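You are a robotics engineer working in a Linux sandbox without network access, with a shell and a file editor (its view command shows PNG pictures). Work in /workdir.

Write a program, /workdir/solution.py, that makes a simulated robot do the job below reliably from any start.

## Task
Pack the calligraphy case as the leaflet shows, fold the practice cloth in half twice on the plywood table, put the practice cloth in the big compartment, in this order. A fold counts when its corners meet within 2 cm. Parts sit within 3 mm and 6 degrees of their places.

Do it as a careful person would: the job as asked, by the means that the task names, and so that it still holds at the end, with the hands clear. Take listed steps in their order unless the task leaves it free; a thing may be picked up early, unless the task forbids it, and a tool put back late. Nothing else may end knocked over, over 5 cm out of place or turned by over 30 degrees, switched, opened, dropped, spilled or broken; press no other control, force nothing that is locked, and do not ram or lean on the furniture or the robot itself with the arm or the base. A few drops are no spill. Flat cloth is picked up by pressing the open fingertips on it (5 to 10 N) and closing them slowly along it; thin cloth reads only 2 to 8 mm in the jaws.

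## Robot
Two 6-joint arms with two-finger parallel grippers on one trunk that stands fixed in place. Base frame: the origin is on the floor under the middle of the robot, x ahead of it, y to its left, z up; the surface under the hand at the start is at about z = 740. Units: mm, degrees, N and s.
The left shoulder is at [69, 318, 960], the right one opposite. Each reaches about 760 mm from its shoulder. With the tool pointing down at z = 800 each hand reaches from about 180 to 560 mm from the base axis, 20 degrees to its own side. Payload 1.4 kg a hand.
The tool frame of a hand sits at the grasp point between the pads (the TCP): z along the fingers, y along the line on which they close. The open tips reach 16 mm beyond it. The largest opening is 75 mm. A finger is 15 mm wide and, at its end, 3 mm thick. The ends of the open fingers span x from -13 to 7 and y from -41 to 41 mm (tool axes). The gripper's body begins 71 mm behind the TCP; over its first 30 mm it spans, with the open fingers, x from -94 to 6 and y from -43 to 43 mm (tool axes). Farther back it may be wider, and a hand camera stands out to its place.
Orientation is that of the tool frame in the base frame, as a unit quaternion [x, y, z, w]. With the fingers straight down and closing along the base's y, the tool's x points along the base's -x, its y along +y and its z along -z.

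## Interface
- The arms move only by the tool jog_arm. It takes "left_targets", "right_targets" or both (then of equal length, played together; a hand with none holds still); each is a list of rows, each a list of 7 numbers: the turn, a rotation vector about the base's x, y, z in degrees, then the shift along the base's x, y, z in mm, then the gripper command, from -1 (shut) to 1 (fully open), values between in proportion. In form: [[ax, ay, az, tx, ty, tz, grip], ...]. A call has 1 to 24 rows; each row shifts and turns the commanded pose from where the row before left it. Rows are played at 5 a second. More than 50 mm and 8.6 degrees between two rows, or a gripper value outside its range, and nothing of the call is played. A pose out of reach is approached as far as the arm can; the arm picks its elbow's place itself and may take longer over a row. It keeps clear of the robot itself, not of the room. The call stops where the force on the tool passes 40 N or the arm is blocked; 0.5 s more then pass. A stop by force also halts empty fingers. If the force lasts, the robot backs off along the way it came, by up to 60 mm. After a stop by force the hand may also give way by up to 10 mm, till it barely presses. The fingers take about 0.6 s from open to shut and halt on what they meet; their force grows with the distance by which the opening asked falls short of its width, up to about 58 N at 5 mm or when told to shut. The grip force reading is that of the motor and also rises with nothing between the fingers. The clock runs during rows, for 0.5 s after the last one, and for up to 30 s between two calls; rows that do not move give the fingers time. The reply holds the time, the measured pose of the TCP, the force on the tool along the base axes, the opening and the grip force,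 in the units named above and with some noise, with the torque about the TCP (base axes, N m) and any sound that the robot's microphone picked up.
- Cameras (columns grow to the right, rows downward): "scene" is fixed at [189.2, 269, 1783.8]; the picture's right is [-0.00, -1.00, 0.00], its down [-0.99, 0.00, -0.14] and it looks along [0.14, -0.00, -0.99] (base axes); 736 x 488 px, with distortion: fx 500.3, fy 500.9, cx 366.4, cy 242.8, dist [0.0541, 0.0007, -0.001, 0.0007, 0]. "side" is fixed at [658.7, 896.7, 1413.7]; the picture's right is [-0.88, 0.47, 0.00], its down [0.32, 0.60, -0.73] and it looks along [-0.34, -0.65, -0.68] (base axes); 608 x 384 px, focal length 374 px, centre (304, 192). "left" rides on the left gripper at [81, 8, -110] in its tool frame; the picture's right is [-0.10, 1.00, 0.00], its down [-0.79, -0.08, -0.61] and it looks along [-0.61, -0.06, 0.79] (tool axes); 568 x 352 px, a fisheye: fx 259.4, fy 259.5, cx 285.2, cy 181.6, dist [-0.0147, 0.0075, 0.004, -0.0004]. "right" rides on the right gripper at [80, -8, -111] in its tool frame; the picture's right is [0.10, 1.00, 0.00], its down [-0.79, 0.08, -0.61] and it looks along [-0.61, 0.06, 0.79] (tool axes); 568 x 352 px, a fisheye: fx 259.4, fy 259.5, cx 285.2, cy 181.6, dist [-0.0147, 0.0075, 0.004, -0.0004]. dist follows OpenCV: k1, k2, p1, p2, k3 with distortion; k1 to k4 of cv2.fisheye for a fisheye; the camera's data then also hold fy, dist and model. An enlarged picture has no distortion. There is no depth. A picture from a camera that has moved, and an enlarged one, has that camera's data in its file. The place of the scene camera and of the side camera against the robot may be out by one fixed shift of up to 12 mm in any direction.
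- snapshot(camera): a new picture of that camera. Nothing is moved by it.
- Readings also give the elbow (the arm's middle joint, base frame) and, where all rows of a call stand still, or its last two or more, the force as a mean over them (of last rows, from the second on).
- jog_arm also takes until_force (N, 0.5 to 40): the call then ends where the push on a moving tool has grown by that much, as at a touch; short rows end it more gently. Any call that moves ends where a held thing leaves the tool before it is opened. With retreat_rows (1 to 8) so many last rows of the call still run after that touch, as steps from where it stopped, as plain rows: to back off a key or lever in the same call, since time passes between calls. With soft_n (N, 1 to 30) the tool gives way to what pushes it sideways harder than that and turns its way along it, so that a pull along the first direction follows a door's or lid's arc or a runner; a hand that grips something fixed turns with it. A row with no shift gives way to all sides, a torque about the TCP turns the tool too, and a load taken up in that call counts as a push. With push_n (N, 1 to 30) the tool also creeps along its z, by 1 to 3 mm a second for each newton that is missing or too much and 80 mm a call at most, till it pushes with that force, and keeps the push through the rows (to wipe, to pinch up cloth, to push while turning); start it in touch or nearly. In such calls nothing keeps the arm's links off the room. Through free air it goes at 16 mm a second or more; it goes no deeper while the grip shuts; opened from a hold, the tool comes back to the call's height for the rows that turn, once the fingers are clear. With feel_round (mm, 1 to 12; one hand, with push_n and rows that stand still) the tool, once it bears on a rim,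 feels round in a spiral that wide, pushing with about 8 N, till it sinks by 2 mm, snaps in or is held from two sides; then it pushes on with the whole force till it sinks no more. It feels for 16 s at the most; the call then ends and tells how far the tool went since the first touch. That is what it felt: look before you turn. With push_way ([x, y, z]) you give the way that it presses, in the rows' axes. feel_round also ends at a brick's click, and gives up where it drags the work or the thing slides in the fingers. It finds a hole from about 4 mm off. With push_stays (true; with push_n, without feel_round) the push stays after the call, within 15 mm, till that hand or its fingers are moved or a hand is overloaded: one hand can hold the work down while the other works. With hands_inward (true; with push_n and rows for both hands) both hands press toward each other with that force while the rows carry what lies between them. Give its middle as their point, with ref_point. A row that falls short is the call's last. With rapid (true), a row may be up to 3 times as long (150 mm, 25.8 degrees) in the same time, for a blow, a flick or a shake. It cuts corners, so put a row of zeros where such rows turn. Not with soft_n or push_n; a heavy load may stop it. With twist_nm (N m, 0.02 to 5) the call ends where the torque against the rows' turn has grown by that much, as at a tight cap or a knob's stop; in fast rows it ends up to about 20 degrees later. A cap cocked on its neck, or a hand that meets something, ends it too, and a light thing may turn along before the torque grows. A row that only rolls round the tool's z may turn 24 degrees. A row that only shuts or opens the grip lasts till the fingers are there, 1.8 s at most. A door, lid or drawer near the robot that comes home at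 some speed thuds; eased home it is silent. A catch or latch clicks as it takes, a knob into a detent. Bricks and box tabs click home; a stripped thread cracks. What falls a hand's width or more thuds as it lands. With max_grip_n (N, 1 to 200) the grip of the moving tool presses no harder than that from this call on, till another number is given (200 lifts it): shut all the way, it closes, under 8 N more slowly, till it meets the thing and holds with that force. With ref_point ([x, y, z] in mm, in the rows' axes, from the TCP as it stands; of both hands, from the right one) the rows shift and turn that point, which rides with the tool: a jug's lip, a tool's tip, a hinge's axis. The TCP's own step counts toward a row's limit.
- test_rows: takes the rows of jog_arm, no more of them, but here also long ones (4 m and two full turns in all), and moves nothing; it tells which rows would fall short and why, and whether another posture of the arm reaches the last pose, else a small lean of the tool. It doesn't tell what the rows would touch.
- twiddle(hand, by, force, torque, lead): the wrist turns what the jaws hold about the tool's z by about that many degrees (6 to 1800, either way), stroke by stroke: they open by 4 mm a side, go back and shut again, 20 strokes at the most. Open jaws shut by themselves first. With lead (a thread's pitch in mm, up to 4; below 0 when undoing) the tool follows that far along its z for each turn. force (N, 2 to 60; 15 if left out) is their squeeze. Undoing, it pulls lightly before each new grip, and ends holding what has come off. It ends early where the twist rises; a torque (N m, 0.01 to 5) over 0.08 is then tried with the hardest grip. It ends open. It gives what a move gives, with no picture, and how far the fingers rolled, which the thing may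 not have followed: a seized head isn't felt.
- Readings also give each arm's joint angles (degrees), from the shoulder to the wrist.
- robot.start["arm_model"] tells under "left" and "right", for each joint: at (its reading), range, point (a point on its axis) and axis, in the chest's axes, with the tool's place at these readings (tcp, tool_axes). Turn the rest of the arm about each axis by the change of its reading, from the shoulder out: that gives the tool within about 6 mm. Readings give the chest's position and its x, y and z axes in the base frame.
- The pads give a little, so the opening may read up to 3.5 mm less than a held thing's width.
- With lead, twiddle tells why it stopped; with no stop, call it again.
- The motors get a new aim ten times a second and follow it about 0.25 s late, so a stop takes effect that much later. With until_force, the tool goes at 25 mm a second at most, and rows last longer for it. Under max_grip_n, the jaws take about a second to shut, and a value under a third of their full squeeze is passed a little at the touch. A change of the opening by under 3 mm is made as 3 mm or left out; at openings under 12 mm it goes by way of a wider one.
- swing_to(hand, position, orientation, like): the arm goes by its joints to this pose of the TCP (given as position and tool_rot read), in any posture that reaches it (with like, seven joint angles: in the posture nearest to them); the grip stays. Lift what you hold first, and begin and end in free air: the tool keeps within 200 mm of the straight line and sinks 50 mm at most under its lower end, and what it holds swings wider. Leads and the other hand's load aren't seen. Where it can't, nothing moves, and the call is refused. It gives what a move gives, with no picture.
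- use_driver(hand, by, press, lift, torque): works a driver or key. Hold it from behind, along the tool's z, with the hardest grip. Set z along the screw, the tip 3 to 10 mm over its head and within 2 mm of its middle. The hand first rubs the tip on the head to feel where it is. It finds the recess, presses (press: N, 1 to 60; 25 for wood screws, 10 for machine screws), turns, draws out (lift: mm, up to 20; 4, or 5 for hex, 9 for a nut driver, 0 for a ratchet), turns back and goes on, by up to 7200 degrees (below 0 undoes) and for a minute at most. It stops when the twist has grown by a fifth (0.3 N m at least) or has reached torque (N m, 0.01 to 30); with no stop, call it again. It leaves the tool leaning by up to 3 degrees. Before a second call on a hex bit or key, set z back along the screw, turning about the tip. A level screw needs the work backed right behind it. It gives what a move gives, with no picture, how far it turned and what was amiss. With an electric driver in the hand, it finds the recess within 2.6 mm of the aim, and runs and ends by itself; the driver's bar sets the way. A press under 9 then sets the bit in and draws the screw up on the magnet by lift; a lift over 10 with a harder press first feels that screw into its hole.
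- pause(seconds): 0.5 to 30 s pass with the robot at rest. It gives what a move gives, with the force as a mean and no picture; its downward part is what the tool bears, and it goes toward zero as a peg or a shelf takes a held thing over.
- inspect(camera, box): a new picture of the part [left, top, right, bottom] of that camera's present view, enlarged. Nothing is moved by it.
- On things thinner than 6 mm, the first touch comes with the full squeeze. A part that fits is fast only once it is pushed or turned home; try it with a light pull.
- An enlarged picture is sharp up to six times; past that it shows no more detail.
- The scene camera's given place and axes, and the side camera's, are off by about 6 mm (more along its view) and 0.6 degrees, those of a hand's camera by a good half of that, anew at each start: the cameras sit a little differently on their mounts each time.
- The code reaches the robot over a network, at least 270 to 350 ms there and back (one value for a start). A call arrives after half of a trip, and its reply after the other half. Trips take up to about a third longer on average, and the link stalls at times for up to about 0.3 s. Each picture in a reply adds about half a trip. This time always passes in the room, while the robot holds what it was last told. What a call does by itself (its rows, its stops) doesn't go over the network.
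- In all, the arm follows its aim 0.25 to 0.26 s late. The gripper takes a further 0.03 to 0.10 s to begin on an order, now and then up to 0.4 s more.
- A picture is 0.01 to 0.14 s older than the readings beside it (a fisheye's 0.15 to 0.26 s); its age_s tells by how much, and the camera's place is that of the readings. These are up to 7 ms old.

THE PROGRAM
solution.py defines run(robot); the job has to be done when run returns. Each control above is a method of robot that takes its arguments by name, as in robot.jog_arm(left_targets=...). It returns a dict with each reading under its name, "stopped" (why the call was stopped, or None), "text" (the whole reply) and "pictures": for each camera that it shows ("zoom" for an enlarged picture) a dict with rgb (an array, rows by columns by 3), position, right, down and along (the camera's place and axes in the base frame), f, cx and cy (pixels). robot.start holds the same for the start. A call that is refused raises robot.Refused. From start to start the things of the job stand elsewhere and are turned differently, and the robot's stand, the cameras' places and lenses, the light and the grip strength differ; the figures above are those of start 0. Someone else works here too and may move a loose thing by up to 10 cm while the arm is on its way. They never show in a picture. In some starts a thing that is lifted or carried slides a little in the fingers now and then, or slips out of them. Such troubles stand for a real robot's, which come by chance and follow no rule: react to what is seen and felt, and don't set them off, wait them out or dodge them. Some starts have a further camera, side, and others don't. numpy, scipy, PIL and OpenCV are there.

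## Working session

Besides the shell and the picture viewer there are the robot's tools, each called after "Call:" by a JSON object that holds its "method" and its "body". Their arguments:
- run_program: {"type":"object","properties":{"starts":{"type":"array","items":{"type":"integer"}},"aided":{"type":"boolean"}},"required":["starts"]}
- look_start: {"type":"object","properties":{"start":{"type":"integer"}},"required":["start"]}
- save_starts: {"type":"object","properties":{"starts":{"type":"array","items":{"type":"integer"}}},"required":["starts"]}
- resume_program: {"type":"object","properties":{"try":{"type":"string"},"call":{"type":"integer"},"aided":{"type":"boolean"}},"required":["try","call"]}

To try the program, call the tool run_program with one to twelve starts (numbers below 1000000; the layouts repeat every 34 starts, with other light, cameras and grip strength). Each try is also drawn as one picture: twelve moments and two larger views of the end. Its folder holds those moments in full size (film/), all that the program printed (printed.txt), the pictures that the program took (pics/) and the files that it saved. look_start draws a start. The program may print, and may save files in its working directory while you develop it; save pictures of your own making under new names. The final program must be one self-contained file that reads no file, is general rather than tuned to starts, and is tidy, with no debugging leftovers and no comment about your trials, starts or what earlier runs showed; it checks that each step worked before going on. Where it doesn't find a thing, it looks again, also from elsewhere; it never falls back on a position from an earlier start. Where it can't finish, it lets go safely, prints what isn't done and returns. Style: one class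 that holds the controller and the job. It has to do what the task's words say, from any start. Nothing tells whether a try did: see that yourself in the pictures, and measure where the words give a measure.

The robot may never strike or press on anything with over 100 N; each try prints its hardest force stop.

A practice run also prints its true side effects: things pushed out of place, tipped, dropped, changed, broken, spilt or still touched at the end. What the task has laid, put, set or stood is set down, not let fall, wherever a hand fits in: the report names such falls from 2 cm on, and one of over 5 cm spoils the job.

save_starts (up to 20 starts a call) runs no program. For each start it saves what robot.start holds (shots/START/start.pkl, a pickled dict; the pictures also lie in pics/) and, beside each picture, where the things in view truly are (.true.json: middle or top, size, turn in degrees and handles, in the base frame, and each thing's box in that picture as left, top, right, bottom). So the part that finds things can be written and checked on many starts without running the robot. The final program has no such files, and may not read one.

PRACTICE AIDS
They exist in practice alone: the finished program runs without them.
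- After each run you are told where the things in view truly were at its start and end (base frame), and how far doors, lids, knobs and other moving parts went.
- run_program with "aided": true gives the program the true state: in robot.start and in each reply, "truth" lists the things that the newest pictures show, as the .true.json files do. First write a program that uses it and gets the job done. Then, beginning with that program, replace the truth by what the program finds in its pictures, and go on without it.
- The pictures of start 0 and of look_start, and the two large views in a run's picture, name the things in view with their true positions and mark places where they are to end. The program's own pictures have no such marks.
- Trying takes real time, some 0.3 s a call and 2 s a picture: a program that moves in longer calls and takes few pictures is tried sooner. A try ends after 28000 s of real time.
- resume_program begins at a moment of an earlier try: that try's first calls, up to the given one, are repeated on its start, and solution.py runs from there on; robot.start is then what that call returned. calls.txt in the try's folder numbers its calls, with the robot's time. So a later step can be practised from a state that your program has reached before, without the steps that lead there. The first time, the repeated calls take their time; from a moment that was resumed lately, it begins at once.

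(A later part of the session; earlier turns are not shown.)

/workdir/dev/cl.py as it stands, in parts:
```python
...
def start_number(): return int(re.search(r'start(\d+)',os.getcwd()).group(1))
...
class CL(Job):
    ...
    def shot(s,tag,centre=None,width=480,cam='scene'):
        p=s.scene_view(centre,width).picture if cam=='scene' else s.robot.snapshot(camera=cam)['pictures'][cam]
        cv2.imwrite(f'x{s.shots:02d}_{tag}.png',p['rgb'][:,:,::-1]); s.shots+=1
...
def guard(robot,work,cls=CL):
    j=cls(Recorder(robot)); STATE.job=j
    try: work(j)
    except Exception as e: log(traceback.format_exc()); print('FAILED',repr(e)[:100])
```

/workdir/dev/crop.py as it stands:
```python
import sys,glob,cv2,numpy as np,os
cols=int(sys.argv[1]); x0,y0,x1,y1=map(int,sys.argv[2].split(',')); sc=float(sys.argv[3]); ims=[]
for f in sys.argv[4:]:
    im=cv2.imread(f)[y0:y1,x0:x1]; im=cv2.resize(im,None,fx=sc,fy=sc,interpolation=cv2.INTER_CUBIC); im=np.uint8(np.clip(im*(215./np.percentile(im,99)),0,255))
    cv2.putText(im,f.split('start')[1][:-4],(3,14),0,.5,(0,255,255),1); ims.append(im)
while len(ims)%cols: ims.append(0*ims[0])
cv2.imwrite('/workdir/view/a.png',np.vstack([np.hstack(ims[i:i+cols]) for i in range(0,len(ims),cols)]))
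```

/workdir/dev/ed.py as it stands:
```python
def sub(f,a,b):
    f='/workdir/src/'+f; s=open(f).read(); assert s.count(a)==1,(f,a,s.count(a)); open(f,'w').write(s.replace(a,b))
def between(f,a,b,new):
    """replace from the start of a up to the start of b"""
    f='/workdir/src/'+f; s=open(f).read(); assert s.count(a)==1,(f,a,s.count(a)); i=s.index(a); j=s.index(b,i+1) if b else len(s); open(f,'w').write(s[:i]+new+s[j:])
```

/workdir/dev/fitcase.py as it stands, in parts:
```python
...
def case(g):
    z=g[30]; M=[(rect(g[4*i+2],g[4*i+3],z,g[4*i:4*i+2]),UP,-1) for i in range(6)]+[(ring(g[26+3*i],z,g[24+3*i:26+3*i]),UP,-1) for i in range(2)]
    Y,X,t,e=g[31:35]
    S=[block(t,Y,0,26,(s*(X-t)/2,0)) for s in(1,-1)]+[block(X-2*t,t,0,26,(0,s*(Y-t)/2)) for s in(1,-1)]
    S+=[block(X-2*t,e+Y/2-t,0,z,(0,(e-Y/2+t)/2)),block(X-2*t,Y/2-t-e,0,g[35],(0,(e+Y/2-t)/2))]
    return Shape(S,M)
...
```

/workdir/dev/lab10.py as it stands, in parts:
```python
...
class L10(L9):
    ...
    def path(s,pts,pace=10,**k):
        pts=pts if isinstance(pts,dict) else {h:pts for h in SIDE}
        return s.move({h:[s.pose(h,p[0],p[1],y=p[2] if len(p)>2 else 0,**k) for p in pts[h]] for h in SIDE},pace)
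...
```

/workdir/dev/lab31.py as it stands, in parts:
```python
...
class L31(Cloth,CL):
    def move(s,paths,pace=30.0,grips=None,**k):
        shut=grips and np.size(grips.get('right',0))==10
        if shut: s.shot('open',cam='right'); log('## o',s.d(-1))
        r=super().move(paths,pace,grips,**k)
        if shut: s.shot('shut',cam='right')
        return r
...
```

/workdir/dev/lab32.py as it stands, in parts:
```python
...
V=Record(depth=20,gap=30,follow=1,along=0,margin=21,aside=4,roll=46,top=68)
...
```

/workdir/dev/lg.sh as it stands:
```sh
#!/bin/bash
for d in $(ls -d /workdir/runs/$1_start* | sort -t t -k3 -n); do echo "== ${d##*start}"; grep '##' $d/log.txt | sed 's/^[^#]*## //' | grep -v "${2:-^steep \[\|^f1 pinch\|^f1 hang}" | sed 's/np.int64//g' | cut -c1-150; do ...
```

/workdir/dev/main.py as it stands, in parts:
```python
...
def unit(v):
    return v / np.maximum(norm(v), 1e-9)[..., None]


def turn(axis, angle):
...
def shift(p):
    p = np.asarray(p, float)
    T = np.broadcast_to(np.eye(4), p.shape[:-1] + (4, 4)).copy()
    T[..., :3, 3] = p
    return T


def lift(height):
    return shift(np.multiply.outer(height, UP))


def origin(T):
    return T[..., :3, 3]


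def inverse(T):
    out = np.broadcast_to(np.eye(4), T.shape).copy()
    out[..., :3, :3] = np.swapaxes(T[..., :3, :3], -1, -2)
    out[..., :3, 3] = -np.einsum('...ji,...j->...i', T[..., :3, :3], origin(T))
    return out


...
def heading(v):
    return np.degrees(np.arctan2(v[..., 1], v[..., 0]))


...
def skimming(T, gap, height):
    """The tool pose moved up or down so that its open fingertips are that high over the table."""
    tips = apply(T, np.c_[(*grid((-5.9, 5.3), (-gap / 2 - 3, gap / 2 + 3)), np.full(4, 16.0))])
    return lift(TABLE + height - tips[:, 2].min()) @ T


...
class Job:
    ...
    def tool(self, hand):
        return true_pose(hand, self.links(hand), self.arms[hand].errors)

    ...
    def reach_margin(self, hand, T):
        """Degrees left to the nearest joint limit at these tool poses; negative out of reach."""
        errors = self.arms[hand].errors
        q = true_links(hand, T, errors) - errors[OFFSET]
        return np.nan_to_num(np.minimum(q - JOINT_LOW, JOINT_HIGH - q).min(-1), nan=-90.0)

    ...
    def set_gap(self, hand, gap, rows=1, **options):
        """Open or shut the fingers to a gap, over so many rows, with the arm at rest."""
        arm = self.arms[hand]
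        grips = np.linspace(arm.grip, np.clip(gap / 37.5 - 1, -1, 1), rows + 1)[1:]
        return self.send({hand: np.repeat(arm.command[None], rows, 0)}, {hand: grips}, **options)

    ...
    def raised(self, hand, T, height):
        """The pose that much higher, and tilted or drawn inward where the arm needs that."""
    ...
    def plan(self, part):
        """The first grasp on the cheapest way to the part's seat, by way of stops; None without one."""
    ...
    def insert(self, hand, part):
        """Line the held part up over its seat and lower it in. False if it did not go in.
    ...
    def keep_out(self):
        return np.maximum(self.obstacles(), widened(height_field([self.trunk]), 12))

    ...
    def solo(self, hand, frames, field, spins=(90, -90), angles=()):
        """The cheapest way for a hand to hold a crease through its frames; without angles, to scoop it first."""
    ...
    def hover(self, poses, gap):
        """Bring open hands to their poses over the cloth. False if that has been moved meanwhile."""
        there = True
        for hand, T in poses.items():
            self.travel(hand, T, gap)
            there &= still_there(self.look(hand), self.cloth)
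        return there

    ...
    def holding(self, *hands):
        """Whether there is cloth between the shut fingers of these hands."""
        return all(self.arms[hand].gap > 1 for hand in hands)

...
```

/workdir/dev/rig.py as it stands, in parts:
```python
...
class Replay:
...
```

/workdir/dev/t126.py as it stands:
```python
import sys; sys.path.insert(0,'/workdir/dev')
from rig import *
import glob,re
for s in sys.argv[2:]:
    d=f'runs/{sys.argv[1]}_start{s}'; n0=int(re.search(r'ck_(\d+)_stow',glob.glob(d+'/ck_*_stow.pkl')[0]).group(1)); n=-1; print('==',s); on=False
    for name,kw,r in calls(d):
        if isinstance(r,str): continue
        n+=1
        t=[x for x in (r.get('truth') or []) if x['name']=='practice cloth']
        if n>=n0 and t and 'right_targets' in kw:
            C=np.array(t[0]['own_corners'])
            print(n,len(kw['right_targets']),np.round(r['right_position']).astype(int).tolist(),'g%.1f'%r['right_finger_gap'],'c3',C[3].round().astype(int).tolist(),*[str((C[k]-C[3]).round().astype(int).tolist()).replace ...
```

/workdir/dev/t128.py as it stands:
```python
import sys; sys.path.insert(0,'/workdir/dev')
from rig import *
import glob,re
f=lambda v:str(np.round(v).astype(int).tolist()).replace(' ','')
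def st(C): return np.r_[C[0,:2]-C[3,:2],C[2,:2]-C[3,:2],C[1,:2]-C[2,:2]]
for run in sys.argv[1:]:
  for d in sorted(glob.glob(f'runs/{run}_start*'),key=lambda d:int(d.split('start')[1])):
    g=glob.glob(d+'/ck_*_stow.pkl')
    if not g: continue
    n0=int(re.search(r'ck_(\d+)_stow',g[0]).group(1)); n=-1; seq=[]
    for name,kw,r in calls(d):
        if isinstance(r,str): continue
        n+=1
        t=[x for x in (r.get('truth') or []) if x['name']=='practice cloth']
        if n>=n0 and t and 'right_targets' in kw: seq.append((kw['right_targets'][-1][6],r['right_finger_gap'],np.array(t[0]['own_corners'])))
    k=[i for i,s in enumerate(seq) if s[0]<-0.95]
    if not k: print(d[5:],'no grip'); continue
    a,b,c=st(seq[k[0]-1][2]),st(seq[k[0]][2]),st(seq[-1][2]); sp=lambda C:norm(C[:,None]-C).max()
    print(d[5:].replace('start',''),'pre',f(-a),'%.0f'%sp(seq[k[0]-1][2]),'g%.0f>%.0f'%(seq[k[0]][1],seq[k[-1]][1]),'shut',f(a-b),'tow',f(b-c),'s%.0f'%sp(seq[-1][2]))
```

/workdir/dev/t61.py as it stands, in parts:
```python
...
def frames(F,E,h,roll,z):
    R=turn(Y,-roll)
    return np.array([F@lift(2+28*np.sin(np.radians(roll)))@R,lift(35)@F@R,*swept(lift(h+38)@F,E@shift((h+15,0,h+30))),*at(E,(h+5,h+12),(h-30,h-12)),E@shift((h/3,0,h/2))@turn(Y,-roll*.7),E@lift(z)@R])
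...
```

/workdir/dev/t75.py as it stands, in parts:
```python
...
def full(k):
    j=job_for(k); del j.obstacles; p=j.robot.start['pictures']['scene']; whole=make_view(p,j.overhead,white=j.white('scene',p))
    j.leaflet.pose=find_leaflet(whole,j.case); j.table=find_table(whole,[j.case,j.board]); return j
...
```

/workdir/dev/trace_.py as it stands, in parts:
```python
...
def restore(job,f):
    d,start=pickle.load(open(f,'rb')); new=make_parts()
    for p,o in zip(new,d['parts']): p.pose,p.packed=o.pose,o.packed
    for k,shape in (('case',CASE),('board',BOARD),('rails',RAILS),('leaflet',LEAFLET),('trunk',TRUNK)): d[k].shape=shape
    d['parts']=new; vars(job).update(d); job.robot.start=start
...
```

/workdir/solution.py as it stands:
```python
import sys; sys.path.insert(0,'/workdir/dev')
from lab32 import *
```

```bash
cd /workdir; python dev/t128.py 056; dev/lg.sh 056 '^o\|^S\|^C\|^sc' | paste -sd' ' | sed 's/== /\n/g' | tr -s ' ' | cut -c1-420
```

```text
056_17 pre [13,3,-2,-2,-1,3] 17 g3>3 shut [-1,2,0,0,-2,0] tow [1,-2,1,0,1,-2] s17
056_31 pre [10,-5,-4,-6,-2,3] 17 g12>3 shut [1,2,1,1,0,0] tow [9,23,7,2,0,-2] s28
056_41 pre [13,-2,-14,-7,-13,20] 43 g3>3 shut [0,0,1,0,-1,0] tow [0,4,2,2,16,-18] s25
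056_42 pre [12,0,4,-6,-3,1] 13 g3>2 shut [-3,3,0,1,0,1] tow [2,1,6,2,2,2] s12
056_43 pre [11,-2,2,-8,-1,3] 12 g8>3 shut [5,12,0,-1,0,-1] tow [7,-2,-4,0,1,4] s30
056_51 pre [11,-3,3,1,0,8] 15 g8>3 shut [0,2,1,0,0,0] tow [7,7,-1,1,0,-2] s19
056_65 pre [10,-3,-1,-3,-2,2] 13 g8>3 shut [2,3,0,0,0,0] tow [0,3,2,2,0,1] s13
056_77 pre [11,0,1,4,1,3] 12 g3>3 shut [1,2,1,0,-1,1] tow [1,-2,0,-2,-1,-3] s13
056_81 pre [12,-1,4,0,-2,3] 12 g4>4 shut [1,0,-1,0,0,0] tow [1,4,0,2,0,-1] s14
056_85 pre [11,-2,-2,-3,0,0] 14 g12>3 shut [0,1,0,0,0,1] tow [3,2,5,0,-1,0] s14
056_105 pre [12,-1,3,10,0,0] 14 g4>4 shut [1,6,-1,0,0,1] tow [3,3,-1,-4,0,0] s18
056_130 pre [11,-6,-10,-18,-2,4] 25 g4>3 shut [4,16,1,-1,0,0] tow [5,3,-3,-5,0,0] s49

17 P 1 x-2.0g23 x0.0g21 True f1 [4,3] [-2,3] 
31 P 1 x-2.5g23 x1.5g26 False smooth P 4 x-1.0g23 x4.0g23 True f1 [4,3] [-3,1] 
41 P 2 x-2.0g23 x2.5g22 True f1 [7,3] [-15,19] 
42 P 1 x-0.5g22 x1.0g23 True f1 [5,2] [-3,1] 
43 P 1 x-2.0g24 x0.5g22 True f1 [4,3] [-1,3] 
51 P 2 x-1.5g22 x1.0g20 True f1 [0,6] [-1,7] 
65 P 1 x-11.0g39 x4.5g23 False smooth P 3 x-24.5g45 x10.5g31 False smooth P 3 x-1.5g23 x3.5g37 False smooth P 4 x-1.0g23 x2.0g37 False smooth P 2 x-1.0g22 x2.0g36 False smooth P 3 x0.0g24 x5.0g38 False smooth P 4 x2.0g22 x-20.5g36 False smooth P 4 x-1.0g22 x4.0g20 True f1 [6,0] [-3,2] 
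77 P 2 x-1.0g22 x2.5g22 True f1 [2,4] [1,4] 
81 P 2 x-1.5g22 x1.0g20 True f1 [5,3] [-2,3] 
85 P 2 x-1.0g23 x2.0g22 True f1 [8,1] [0,1] 
105 P 3 x-2.0g22 x1.5g21 True f1 [7,1] [0,0] 
130 P 2 x0.5g23 x-13.0g30 False smooth P 3 x0.5g23 x2.5g37 False smooth P 2 x1.5g22 x2.5g36 False smooth P 2 x-1.0g21 x3.0g22 True f1 [8,5] [-2,4]
```

```bash
cd /workdir; python dev/t126.py 056 31 43 51 65 85 130 | awk '/==/{print;k=0;next} {k++; if(k>3 && k<14) print $1,$2,$6,$8,$9,$10,$11,$12,$13}' | sed 's/, /,/g' | cut -c1-80 | paste - - 
```

```text
== 31	165 10 g11.8 [341,330,744] [-11,3,1] [3,5,-1] [5,2,-3]
167 1 g11.8 [341,330,744] [-11,3,1] [3,6,-1] [5,3,-3]	168 5 g11.5 [340,322,744] [-14,1,0] [2,6,-1] [4,3,-3]
170 18 g11.5 [345,185,744] [-13,-3,1] [1,8,-1] [4,5,-3]	171 18 g2.5 [360,58,773] [-18,-23,-5] [-3,5,-7] [0,5,-9]
172 18 g2.8 [366,16,748] [-20,-22,-2] [-4,4,-1] [-2,3,-3]	173 2 g2.8 [366,16,748] [-19,-22,-2] [-4,4,-1] [-2,3,-3]
174 3 g19.8 [366,17,748] [-20,-21,-2] [-4,4,-1] [-2,3,-3]	175 10 g19.8 [366,18,748] [-20,-20,-3] [-4,3,-1] [-2,2,-3]
176 17 g19.8 [366,18,748] [-20,-20,-3] [-4,3,-1] [-2,2,-3]	== 43
99 10 g7.8 [315,169,744] [-16,-10,1] [-2,9,-1] [-1,7,-3]	101 1 g7.8 [315,169,744] [-16,-10,1] [-2,9,-1] [-1,7,-3]
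102 5 g7.1 [317,166,744] [-18,-9,0] [-1,9,-1] [0,6,-3]	104 19 g7.1 [314,40,745] [-20,-6,-1] [0,8,-2] [0,4,-4]
105 19 g7.1 [293,-67,758] [-22,-5,3] [1,6,-11] [2,-5,-16]	106 18 g4.3 [290,-118,749] [-23,-7,-1] [2,10,-2] [3,4,-4]
107 2 g2.7 [290,-123,749] [-23,-7,-1] [1,10,-2] [2,4,-4]	108 3 g20.0 [289,-123,749] [-23,-7,-2] [2,9,-2] [2,3,-4]
109 10 g20.0 [289,-123,749] [-23,-8,-1] [2,9,-2] [2,3,-4]	110 12 g20.0 [289,-123,749] [-23,-8,-1] [2,9,-2] [2,3,-4]
== 51	105 10 g8.5 [286,227,743] [-11,1,3] [-4,-1,0] [-4,-9,-2]
107 1 g8.5 [286,227,743] [-11,1,3] [-4,-1,0] [-4,-9,-2]	108 5 g8.2 [288,224,743] [-12,-3,4] [-4,-2,0] [-4,-9,-2]
110 18 g8.2 [286,84,743] [-14,-4,4] [-4,-2,-1] [-3,-9,-2]	111 18 g8.2 [278,-58,766] [-16,-7,1] [-4,0,-4] [-4,-1,-21]
112 17 g2.7 [279,-67,747] [-18,-6,4] [-3,-3,0] [-3,-9,-2]	113 2 g2.7 [279,-68,747] [-18,-5,4] [-3,-2,0] [-3,-8,-2]
114 3 g20.1 [279,-68,747] [-18,-6,4] [-3,-2,0] [-3,-8,-2]	115 10 g20.1 [279,-68,747] [-18,-6,4] [-3,-2,0] [-3,-8,-2]
116 13 g20.1 [279,-68,747] [-18,-6,4] [-3,-2,0] [-3,-8,-2]	== 65
516 7 g30.2 [331,327,744] [-10,3,0] [1,3,-1] [3,1,-3]	518 10 g7.9 [330,330,744] [-12,0,0] [1,3,-1] [3,1,-3]
520 1 g7.9 [330,330,744] [-12,1,0] [1,3,-1] [3,1,-3]	521 5 g2.6 [327,325,744] [-12,-1,0] [0,3,-1] [2,0,-3]
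523 19 g2.6 [345,194,744] [-12,-1,0] [0,3,-1] [2,0,-3]	524 19 g2.6 [361,74,758] [-12,-4,2] [0,0,-6] [3,-2,-7]
525 19 g2.6 [364,24,748] [-12,-2,0] [-1,1,-1] [1,-2,-3]	526 2 g2.6 [364,24,748] [-12,-3,0] [-1,1,-1] [1,-2,-3]
527 3 g20.2 [364,24,748] [-12,-3,0] [-1,1,-1] [1,-2,-3]	528 10 g20.2 [364,24,748] [-12,-3,0] [-1,1,-1] [1,-2,-3]
== 85	107 10 g11.8 [302,233,744] [-11,1,1] [2,3,-1] [2,2,-3]
109 1 g11.8 [302,233,744] [-11,1,1] [2,3,-1] [2,2,-3]	110 5 g11.5 [306,227,744] [-13,-1,0] [-1,4,-1] [-1,3,-3]
112 19 g11.5 [288,85,744] [-13,0,0] [0,4,-1] [-1,3,-3]	113 19 g11.5 [277,-33,769] [-13,2,0] [-3,5,-5] [-3,4,-7]
114 18 g2.6 [272,-71,748] [-15,-1,0] [-3,3,-1] [-3,2,-3]	115 2 g2.6 [272,-74,748] [-15,-1,0] [-4,3,-1] [-3,2,-3]
116 3 g20.2 [271,-73,748] [-13,0,0] [-3,3,-1] [-2,2,-3]	117 10 g20.2 [271,-73,748] [-14,-1,1] [-3,3,-1] [-2,2,-3]
118 13 g20.2 [271,-73,748] [-14,-1,1] [-3,3,-1] [-2,2,-3]	== 130
262 10 g4.0 [301,207,744] [-15,-10,0] [9,19,-1] [11,15,-3]	264 1 g4.0 [301,207,744] [-15,-10,0] [9,19,-1] [11,16,-3]
265 5 g2.6 [304,201,744] [-14,-11,1] [10,19,-1] [12,15,-3]	267 18 g2.6 [286,61,743] [-13,-17,1] [9,20,0] [11,16,-2]
268 18 g2.6 [269,-69,753] [-15,-17,-6] [11,12,19] [13,11,12]	269 17 g2.6 [269,-84,748] [-16,-16,0] [13,24,-1] [15,20,-3]
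270 2 g2.6 [269,-88,748] [-15,-16,-1] [12,24,-1] [14,21,-3]	271 3 g19.8 [269,-88,748] [-20,-11,-3] [12,24,-1] [14,20,-3]
272 10 g19.8 [269,-88,748] [-20,-13,-2] [12,24,-1] [14,20,-3]	273 13 g19.8 [269,-88,748] [-20,-13,-2] [12,24,-1] [14,20,-3]
```

```bash
cd /workdir; python dev/crop.py 7 190,40,370,330 1.5 $(for s in 17 77 81 85 31 43 130; do ls runs/056_start$s/x*_open.png | tail -1; done) $(for s in 17 77 81 85 31 43 130; do ls runs/056_start$s/x*_lift.png | tail -1; done)
```

```text
(no output)
```

View /workdir/view/a.png

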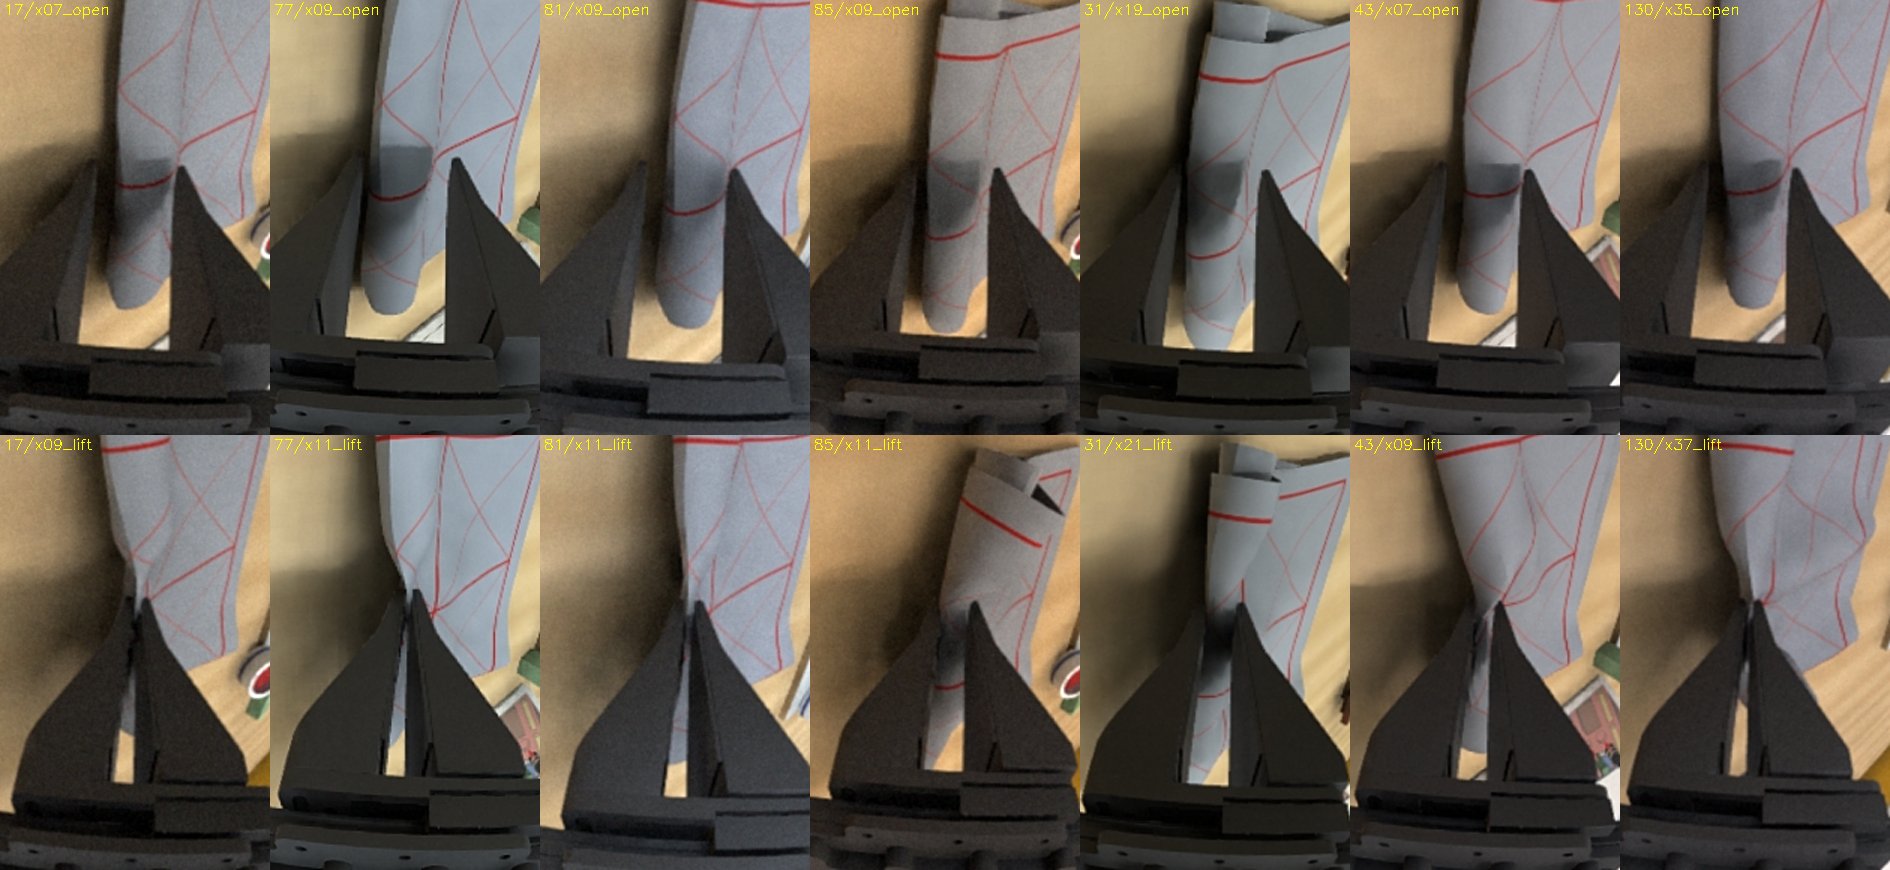

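```bash
cd /workdir; grep -n "def hand_points" -A22 src/*.py | cut -d- -f3- ; grep -n "def gripper_blocker" -A14 src/*.py | cut -d- -f3-; cat dev/t125.py
```

```text
src/30_things.py:47:def hand_points(gap, opening=0.0):
    """Points on the hand in tool axes, as it opens from a gap, and how far each stays off things."""
    points = []
    for z in (16, 10, 2, -9, -21, -33, -45, -58):
        x0, x1, y0, y1 = (np.interp(-z, -np.array(FINGER)[:, 0], c) for c in np.array(FINGER).T[1:])
        points += [(x, side * (gap / 2 + y), z) for side in (1, -1)
                   for y in np.linspace(y0 + 1, y1 + opening / 2, 2 + (opening > 14))
                   for x in np.linspace(x0, x1, 2 + int((x1 - x0) / 16))]
    for axes in ((np.linspace(-94, 10, 5), np.linspace(-62, 62, 6), (-64, -120)),
                 ((69, 93), (-20, 0, 20), (-96, -122)), ((-80, -10), (-40, 40), (-190,))):
        points += list(zip(*grid(*axes)))
    points = np.array(points, float)
    return points, np.interp(-points[:, 2], (-16, 60), (0.3, 7))


def grasps(tips, width, spins=(0, 180), angles=np.arange(-30, 53, 7.5), frame=np.eye(4), cost=0.0):
    """Tool poses in a part's axes that close on it with the fingertips at one of the given points.

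    The tool is spun about the frame's z from closing along its y, then tilted about the line on
    which it closes. From above, the tips' lower corner is at the point. With a wider range of
    angles the tips go a little beyond it.
    """
    tip, spin, angle = grid(np.arange(len(tips)), spins, angles)
src/30_things.py:43:def gripper_blocker(gap):
    return make_shape(finger_solids(gap, 1.5) + [block(120, 130, -120, -60, (-44, 0))])


def hand_points(gap, opening=0.0):
    """Points on the hand in tool axes, as it opens from a gap, and how far each stays off things."""
    points = []
    for z in (16, 10, 2, -9, -21, -33, -45, -58):
        x0, x1, y0, y1 = (np.interp(-z, -np.array(FINGER)[:, 0], c) for c in np.array(FINGER).T[1:])
        points += [(x, side * (gap / 2 + y), z) for side in (1, -1)
                   for y in np.linspace(y0 + 1, y1 + opening / 2, 2 + (opening > 14))
                   for x in np.linspace(x0, x1, 2 + int((x1 - x0) / 16))]
    for axes in ((np.linspace(-94, 10, 5), np.linspace(-62, 62, 6), (-64, -120)),
                 ((69, 93), (-20, 0, 20), (-96, -122)), ((-80, -10), (-40, 40), (-190,))):
        points += list(zip(*grid(*axes)))
import sys; sys.path.insert(0,'/workdir/dev')
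from cl import *
import glob
for s in sys.argv[1:]:
    d=f'runs/054_start{s}'; j=Job(Replay(d)); restore(j,glob.glob(d+'/ck_*_stow.pkl')[0]); c=origin(j.case.pose)
    for p in j.parts: p.pose=None
    F=shift((c[0]+16,c[1]+363,741))@turn(Z,-1.5); u=np.linspace(-1,1,200); P=np.r_[np.c_[u*176,0*u-140],np.c_[0*u+176,u*140],np.c_[-u*176,0*u+140],np.c_[0*u-176,-u*140]]
    j.cloth=cloth_shape(np.float32(apply(F,np.c_[P,0*P[:,0]])[:,:2])); t=time.process_time(); p=j.plan_folds()
    G=inverse(turning_over(p.frames[-1]@turn(Y,40)@lift(-5)))@np.array(p.flip); z=G[:,:3,2]
    print(s,c_(c[:2]),'%.0f'%p.cost,c_(origin(p.frames[-1])[:2]),*[c_(np.array(p.angles[h])[[0,7,-3,-1]].T) for h in SIDE],'flip',c_(np.degrees(np.arcsin(-z[:,1]))[[0,5,-1]]),c_(np.degrees(np.arctan2(z[:,0],-z[:,2]))[[0,5,-1]]),end=' ')
    crease=shift((p.frames[-1][0,3]+68,c[1]+327,741))@turn(Z,90); q=j.solo('right',towing(crease,j.case.pose),j.keep_out()); print('tow %.0f'%q.cost,c_(np.array(q.angles)[[0,1,3,6,-1]].T),'%.1fs'%(time.process_time()-t))
```

```bash
cd /workdir; python - <<'E'
import sys; sys.path.insert(0,'dev')
from ed import *
sub('src/30_things.py',"""    for axes in ((np.linspace(-94, 10, 5), np.linspace(-62, 62, 6), (-64, -120)),
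""","""    for axes in ((np.linspace(-94, 10, 5), np.linspace(-62, 62, 6), (-64, -120)),
""")
E
cat > dev/lab33.py <<'E'
from lab32 import *
import lab32
_hp=M.hand_points
def slim(gap,opening=0.0):
    p,k=_hp(gap,opening); p=p.copy(); m=p[:,2]==-64; p[m,1]*=47/62; p[m,2]=-71
    return p,np.interp(-p[:, 2], (-16, 60), (0.3, 4))
def scooping(crease): return crease @ shift((V.depth, V.along, 6)) @ turn(Y, -V.roll)
def towing(crease, case):
    end, hold = case @ shift((-V.along, 22+V.depth, 5)) @ turn(Z, 90), scooping(crease)
    far, aside, _ = origin(inverse(end) @ hold)
    out = np.r_[far - 18, np.linspace(far - 48, 96, 4), 52, 22, 7, 0]
    up = np.r_[48, np.full(4, V.top), V.top-8, 36, 18, 9]
    left = np.clip((out - 96) / (far - 114), 0, 1)
    way = (end @ shift(np.c_[out, aside * left, up]) @ turn(Z, heading((inverse(end) @ crease)[:3, X]) * left)
           @ turn(Y, -np.interp(out, (7, 22, far-48, far), (32, 46, 46, V.roll))))
    return np.array([hold, shift(-6 * crease[:3, X]) @ lift(22) @ hold, *way])
M.towing=towing
class L33(L31):
    tries=0
    def pinch(s,*a):
        s.tries+=1
        if s.tries>3: raise RuntimeError('pinch')
        return super().pinch(*a)
    def stow(s): M.hand_points=slim; super().stow()
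    def scoop(self, plan):
        log('## ang',c_(np.array(plan.angles)[[0,1,3,6,-1]].T))
        way, gaps = unit(plan.frames[0][:3, X] * (1, 1, 0)), np.linspace(V.gap, 0, 10)
        slant = abs(plan.path[0][:3, Y] @ way)*V.follow
        T, *shutting = (skimming(shift(-gap / 2 * slant * way) @ plan.path[0], gap, np.interp(gap,(0,14,V.gap),(5,1,0))) for gap in gaps)
        over, high, low, near, close = (shift(up * UP - back * way) @ T
                                        for back, up in ((24, 0), (20, 25), (16, 12), (12, 5), (6, 1)))
        if not self.hover({'right': self.raised('right', over, 70)}, V.gap): return False
        self.move({'right': [high, low, near]}, 10, learn=True)
        self.move({'right': [close, T]}, 5)
        self.move({'right': shutting}, grips={'right': gaps / 37.5 - 1})
        self.set_gap('right', 0)
        if self.holding('right'):
            self.move({'right': [lift(2) @ self.tool('right'), plan.path[1]]}, 8)
            if self.holding('right'):
                log('## sc',self.arms['right'].gap,self.d(-1)); self.shot('lift',cam='right'); return True
            self.move({'right': lift(2) @ T}, 8)
        self.set_gap('right', V.gap, 3)
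        self.move({'right': [near, self.raised('right', near, 70)]}, 10)
        log('## missed'); V.depth+=4
        return False
R1=dict(roll=60,gap=40,depth=22); R2=dict(roll=60,gap=40,depth=16); R3=dict(roll=46,gap=44,depth=13); R4=dict(roll=53,gap=42,depth=17)
TABLE_={17:R1,51:R2,85:R3,43:R4,77:R1,105:R2,37:R3,41:R4,42:R1,81:R2,130:R3,61:R4}
def run(robot):
    v=TABLE_[start_number()]; V.__dict__.update(v); V.aside=0; M.MARGIN=19.; M.SPAN=274-2*19
    log('## V',list(v.values())); guard(robot,work,L33)
E
cat > dev/t130.py <<'E'
import sys; sys.path.insert(0,'/workdir/dev')
from lab33 import *
import glob
M.hand_points=slim
for s in sys.argv[1:]:
    d=f'runs/056_start{s}'; j=Job(Replay(d)); restore(j,glob.glob(d+'/ck_*_stow.pkl')[0]); c=origin(j.case.pose)
    for p in j.parts: p.pose=None
    for v in (R1,R4):
        V.__dict__.update(v)
        crease=shift((j.cloth.frame[0,3],c[1]+327,741))@turn(Z,90); q=j.solo('right',towing(crease,j.case.pose),j.keep_out()); print(s,c_(c[:2]),'tow %.0f'%q.cost,c_(np.array(q.angles)[[0,1,3,6,-1]].T) if np.isfinite(q.cost) else '',c_(q.path[0][:3,0]*100),'%.0f'%j.reach_margin('right',q.path[0]))
E
python dev/t130.py 17 43 105 41 81 31
```

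```text
17 [343,-238] tow 1 [[0,0,0,0,0],[0,0,0,0,0]] [-100,0,0] 35
17 [343,-238] tow 0 [[0,0,0,0,0],[0,0,0,0,0]] [-100,0,0] 40
43 [346,-281] tow 1 [[0,0,0,0,0],[0,0,0,0,0]] [-100,0,0] 30
43 [346,-281] tow 0 [[0,0,0,0,0],[0,0,0,0,0]] [-100,0,0] 36
105 [405,-184] tow 1 [[0,0,0,0,0],[0,0,0,0,0]] [-100,0,0] 38
105 [405,-184] tow 0 [[0,0,0,0,0],[0,0,0,0,0]] [-100,0,0] 42
41 [354,-90] tow 1 [[0,0,0,0,0],[0,0,0,0,0]] [-100,0,0] 40
41 [354,-90] tow 0 [[0,0,0,0,0],[0,0,0,0,0]] [-100,0,0] 39
81 [412,-135] tow 1 [[0,0,0,0,0],[0,0,0,0,0]] [-100,0,0] 46
81 [412,-135] tow 0 [[0,0,0,0,0],[0,0,0,0,0]] [-100,0,0] 50
31 [454,-136] tow 1 [[0,0,0,0,0],[0,0,0,0,0]] [-100,0,0] 42
31 [454,-136] tow 0 [[0,0,0,0,0],[0,0,0,0,0]] [-100,0,0] 46Traceback (most recent call last):
  File "<stdin>", line 3, in <module>
  File "/workdir/dev/ed.py", line 2, in sub
    f='/workdir/src/'+f; s=open(f).read(); assert s.count(a)==1,(f,a,s.count(a)); open(f,'w').write(s.replace(a,b))
                           ~~~~^^^
FileNotFoundError: [Errno 2] No such file or directory: '/workdir/src/src/30_things.py'
```

```bash
cd /workdir; printf "import sys; sys.path.insert(0,'/workdir/dev')\nfrom lab33 import *\n" > solution.py; python -c "
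import solution; print(solution.run, solution.V, solution.M.turning_over)"
```

```text
<function run at 0x7f748b8f09a0> namespace(depth=20, gap=30, follow=1, along=0, margin=21, aside=4, roll=46, top=68) <function turning_over at 0x7f748b8f0680>
```

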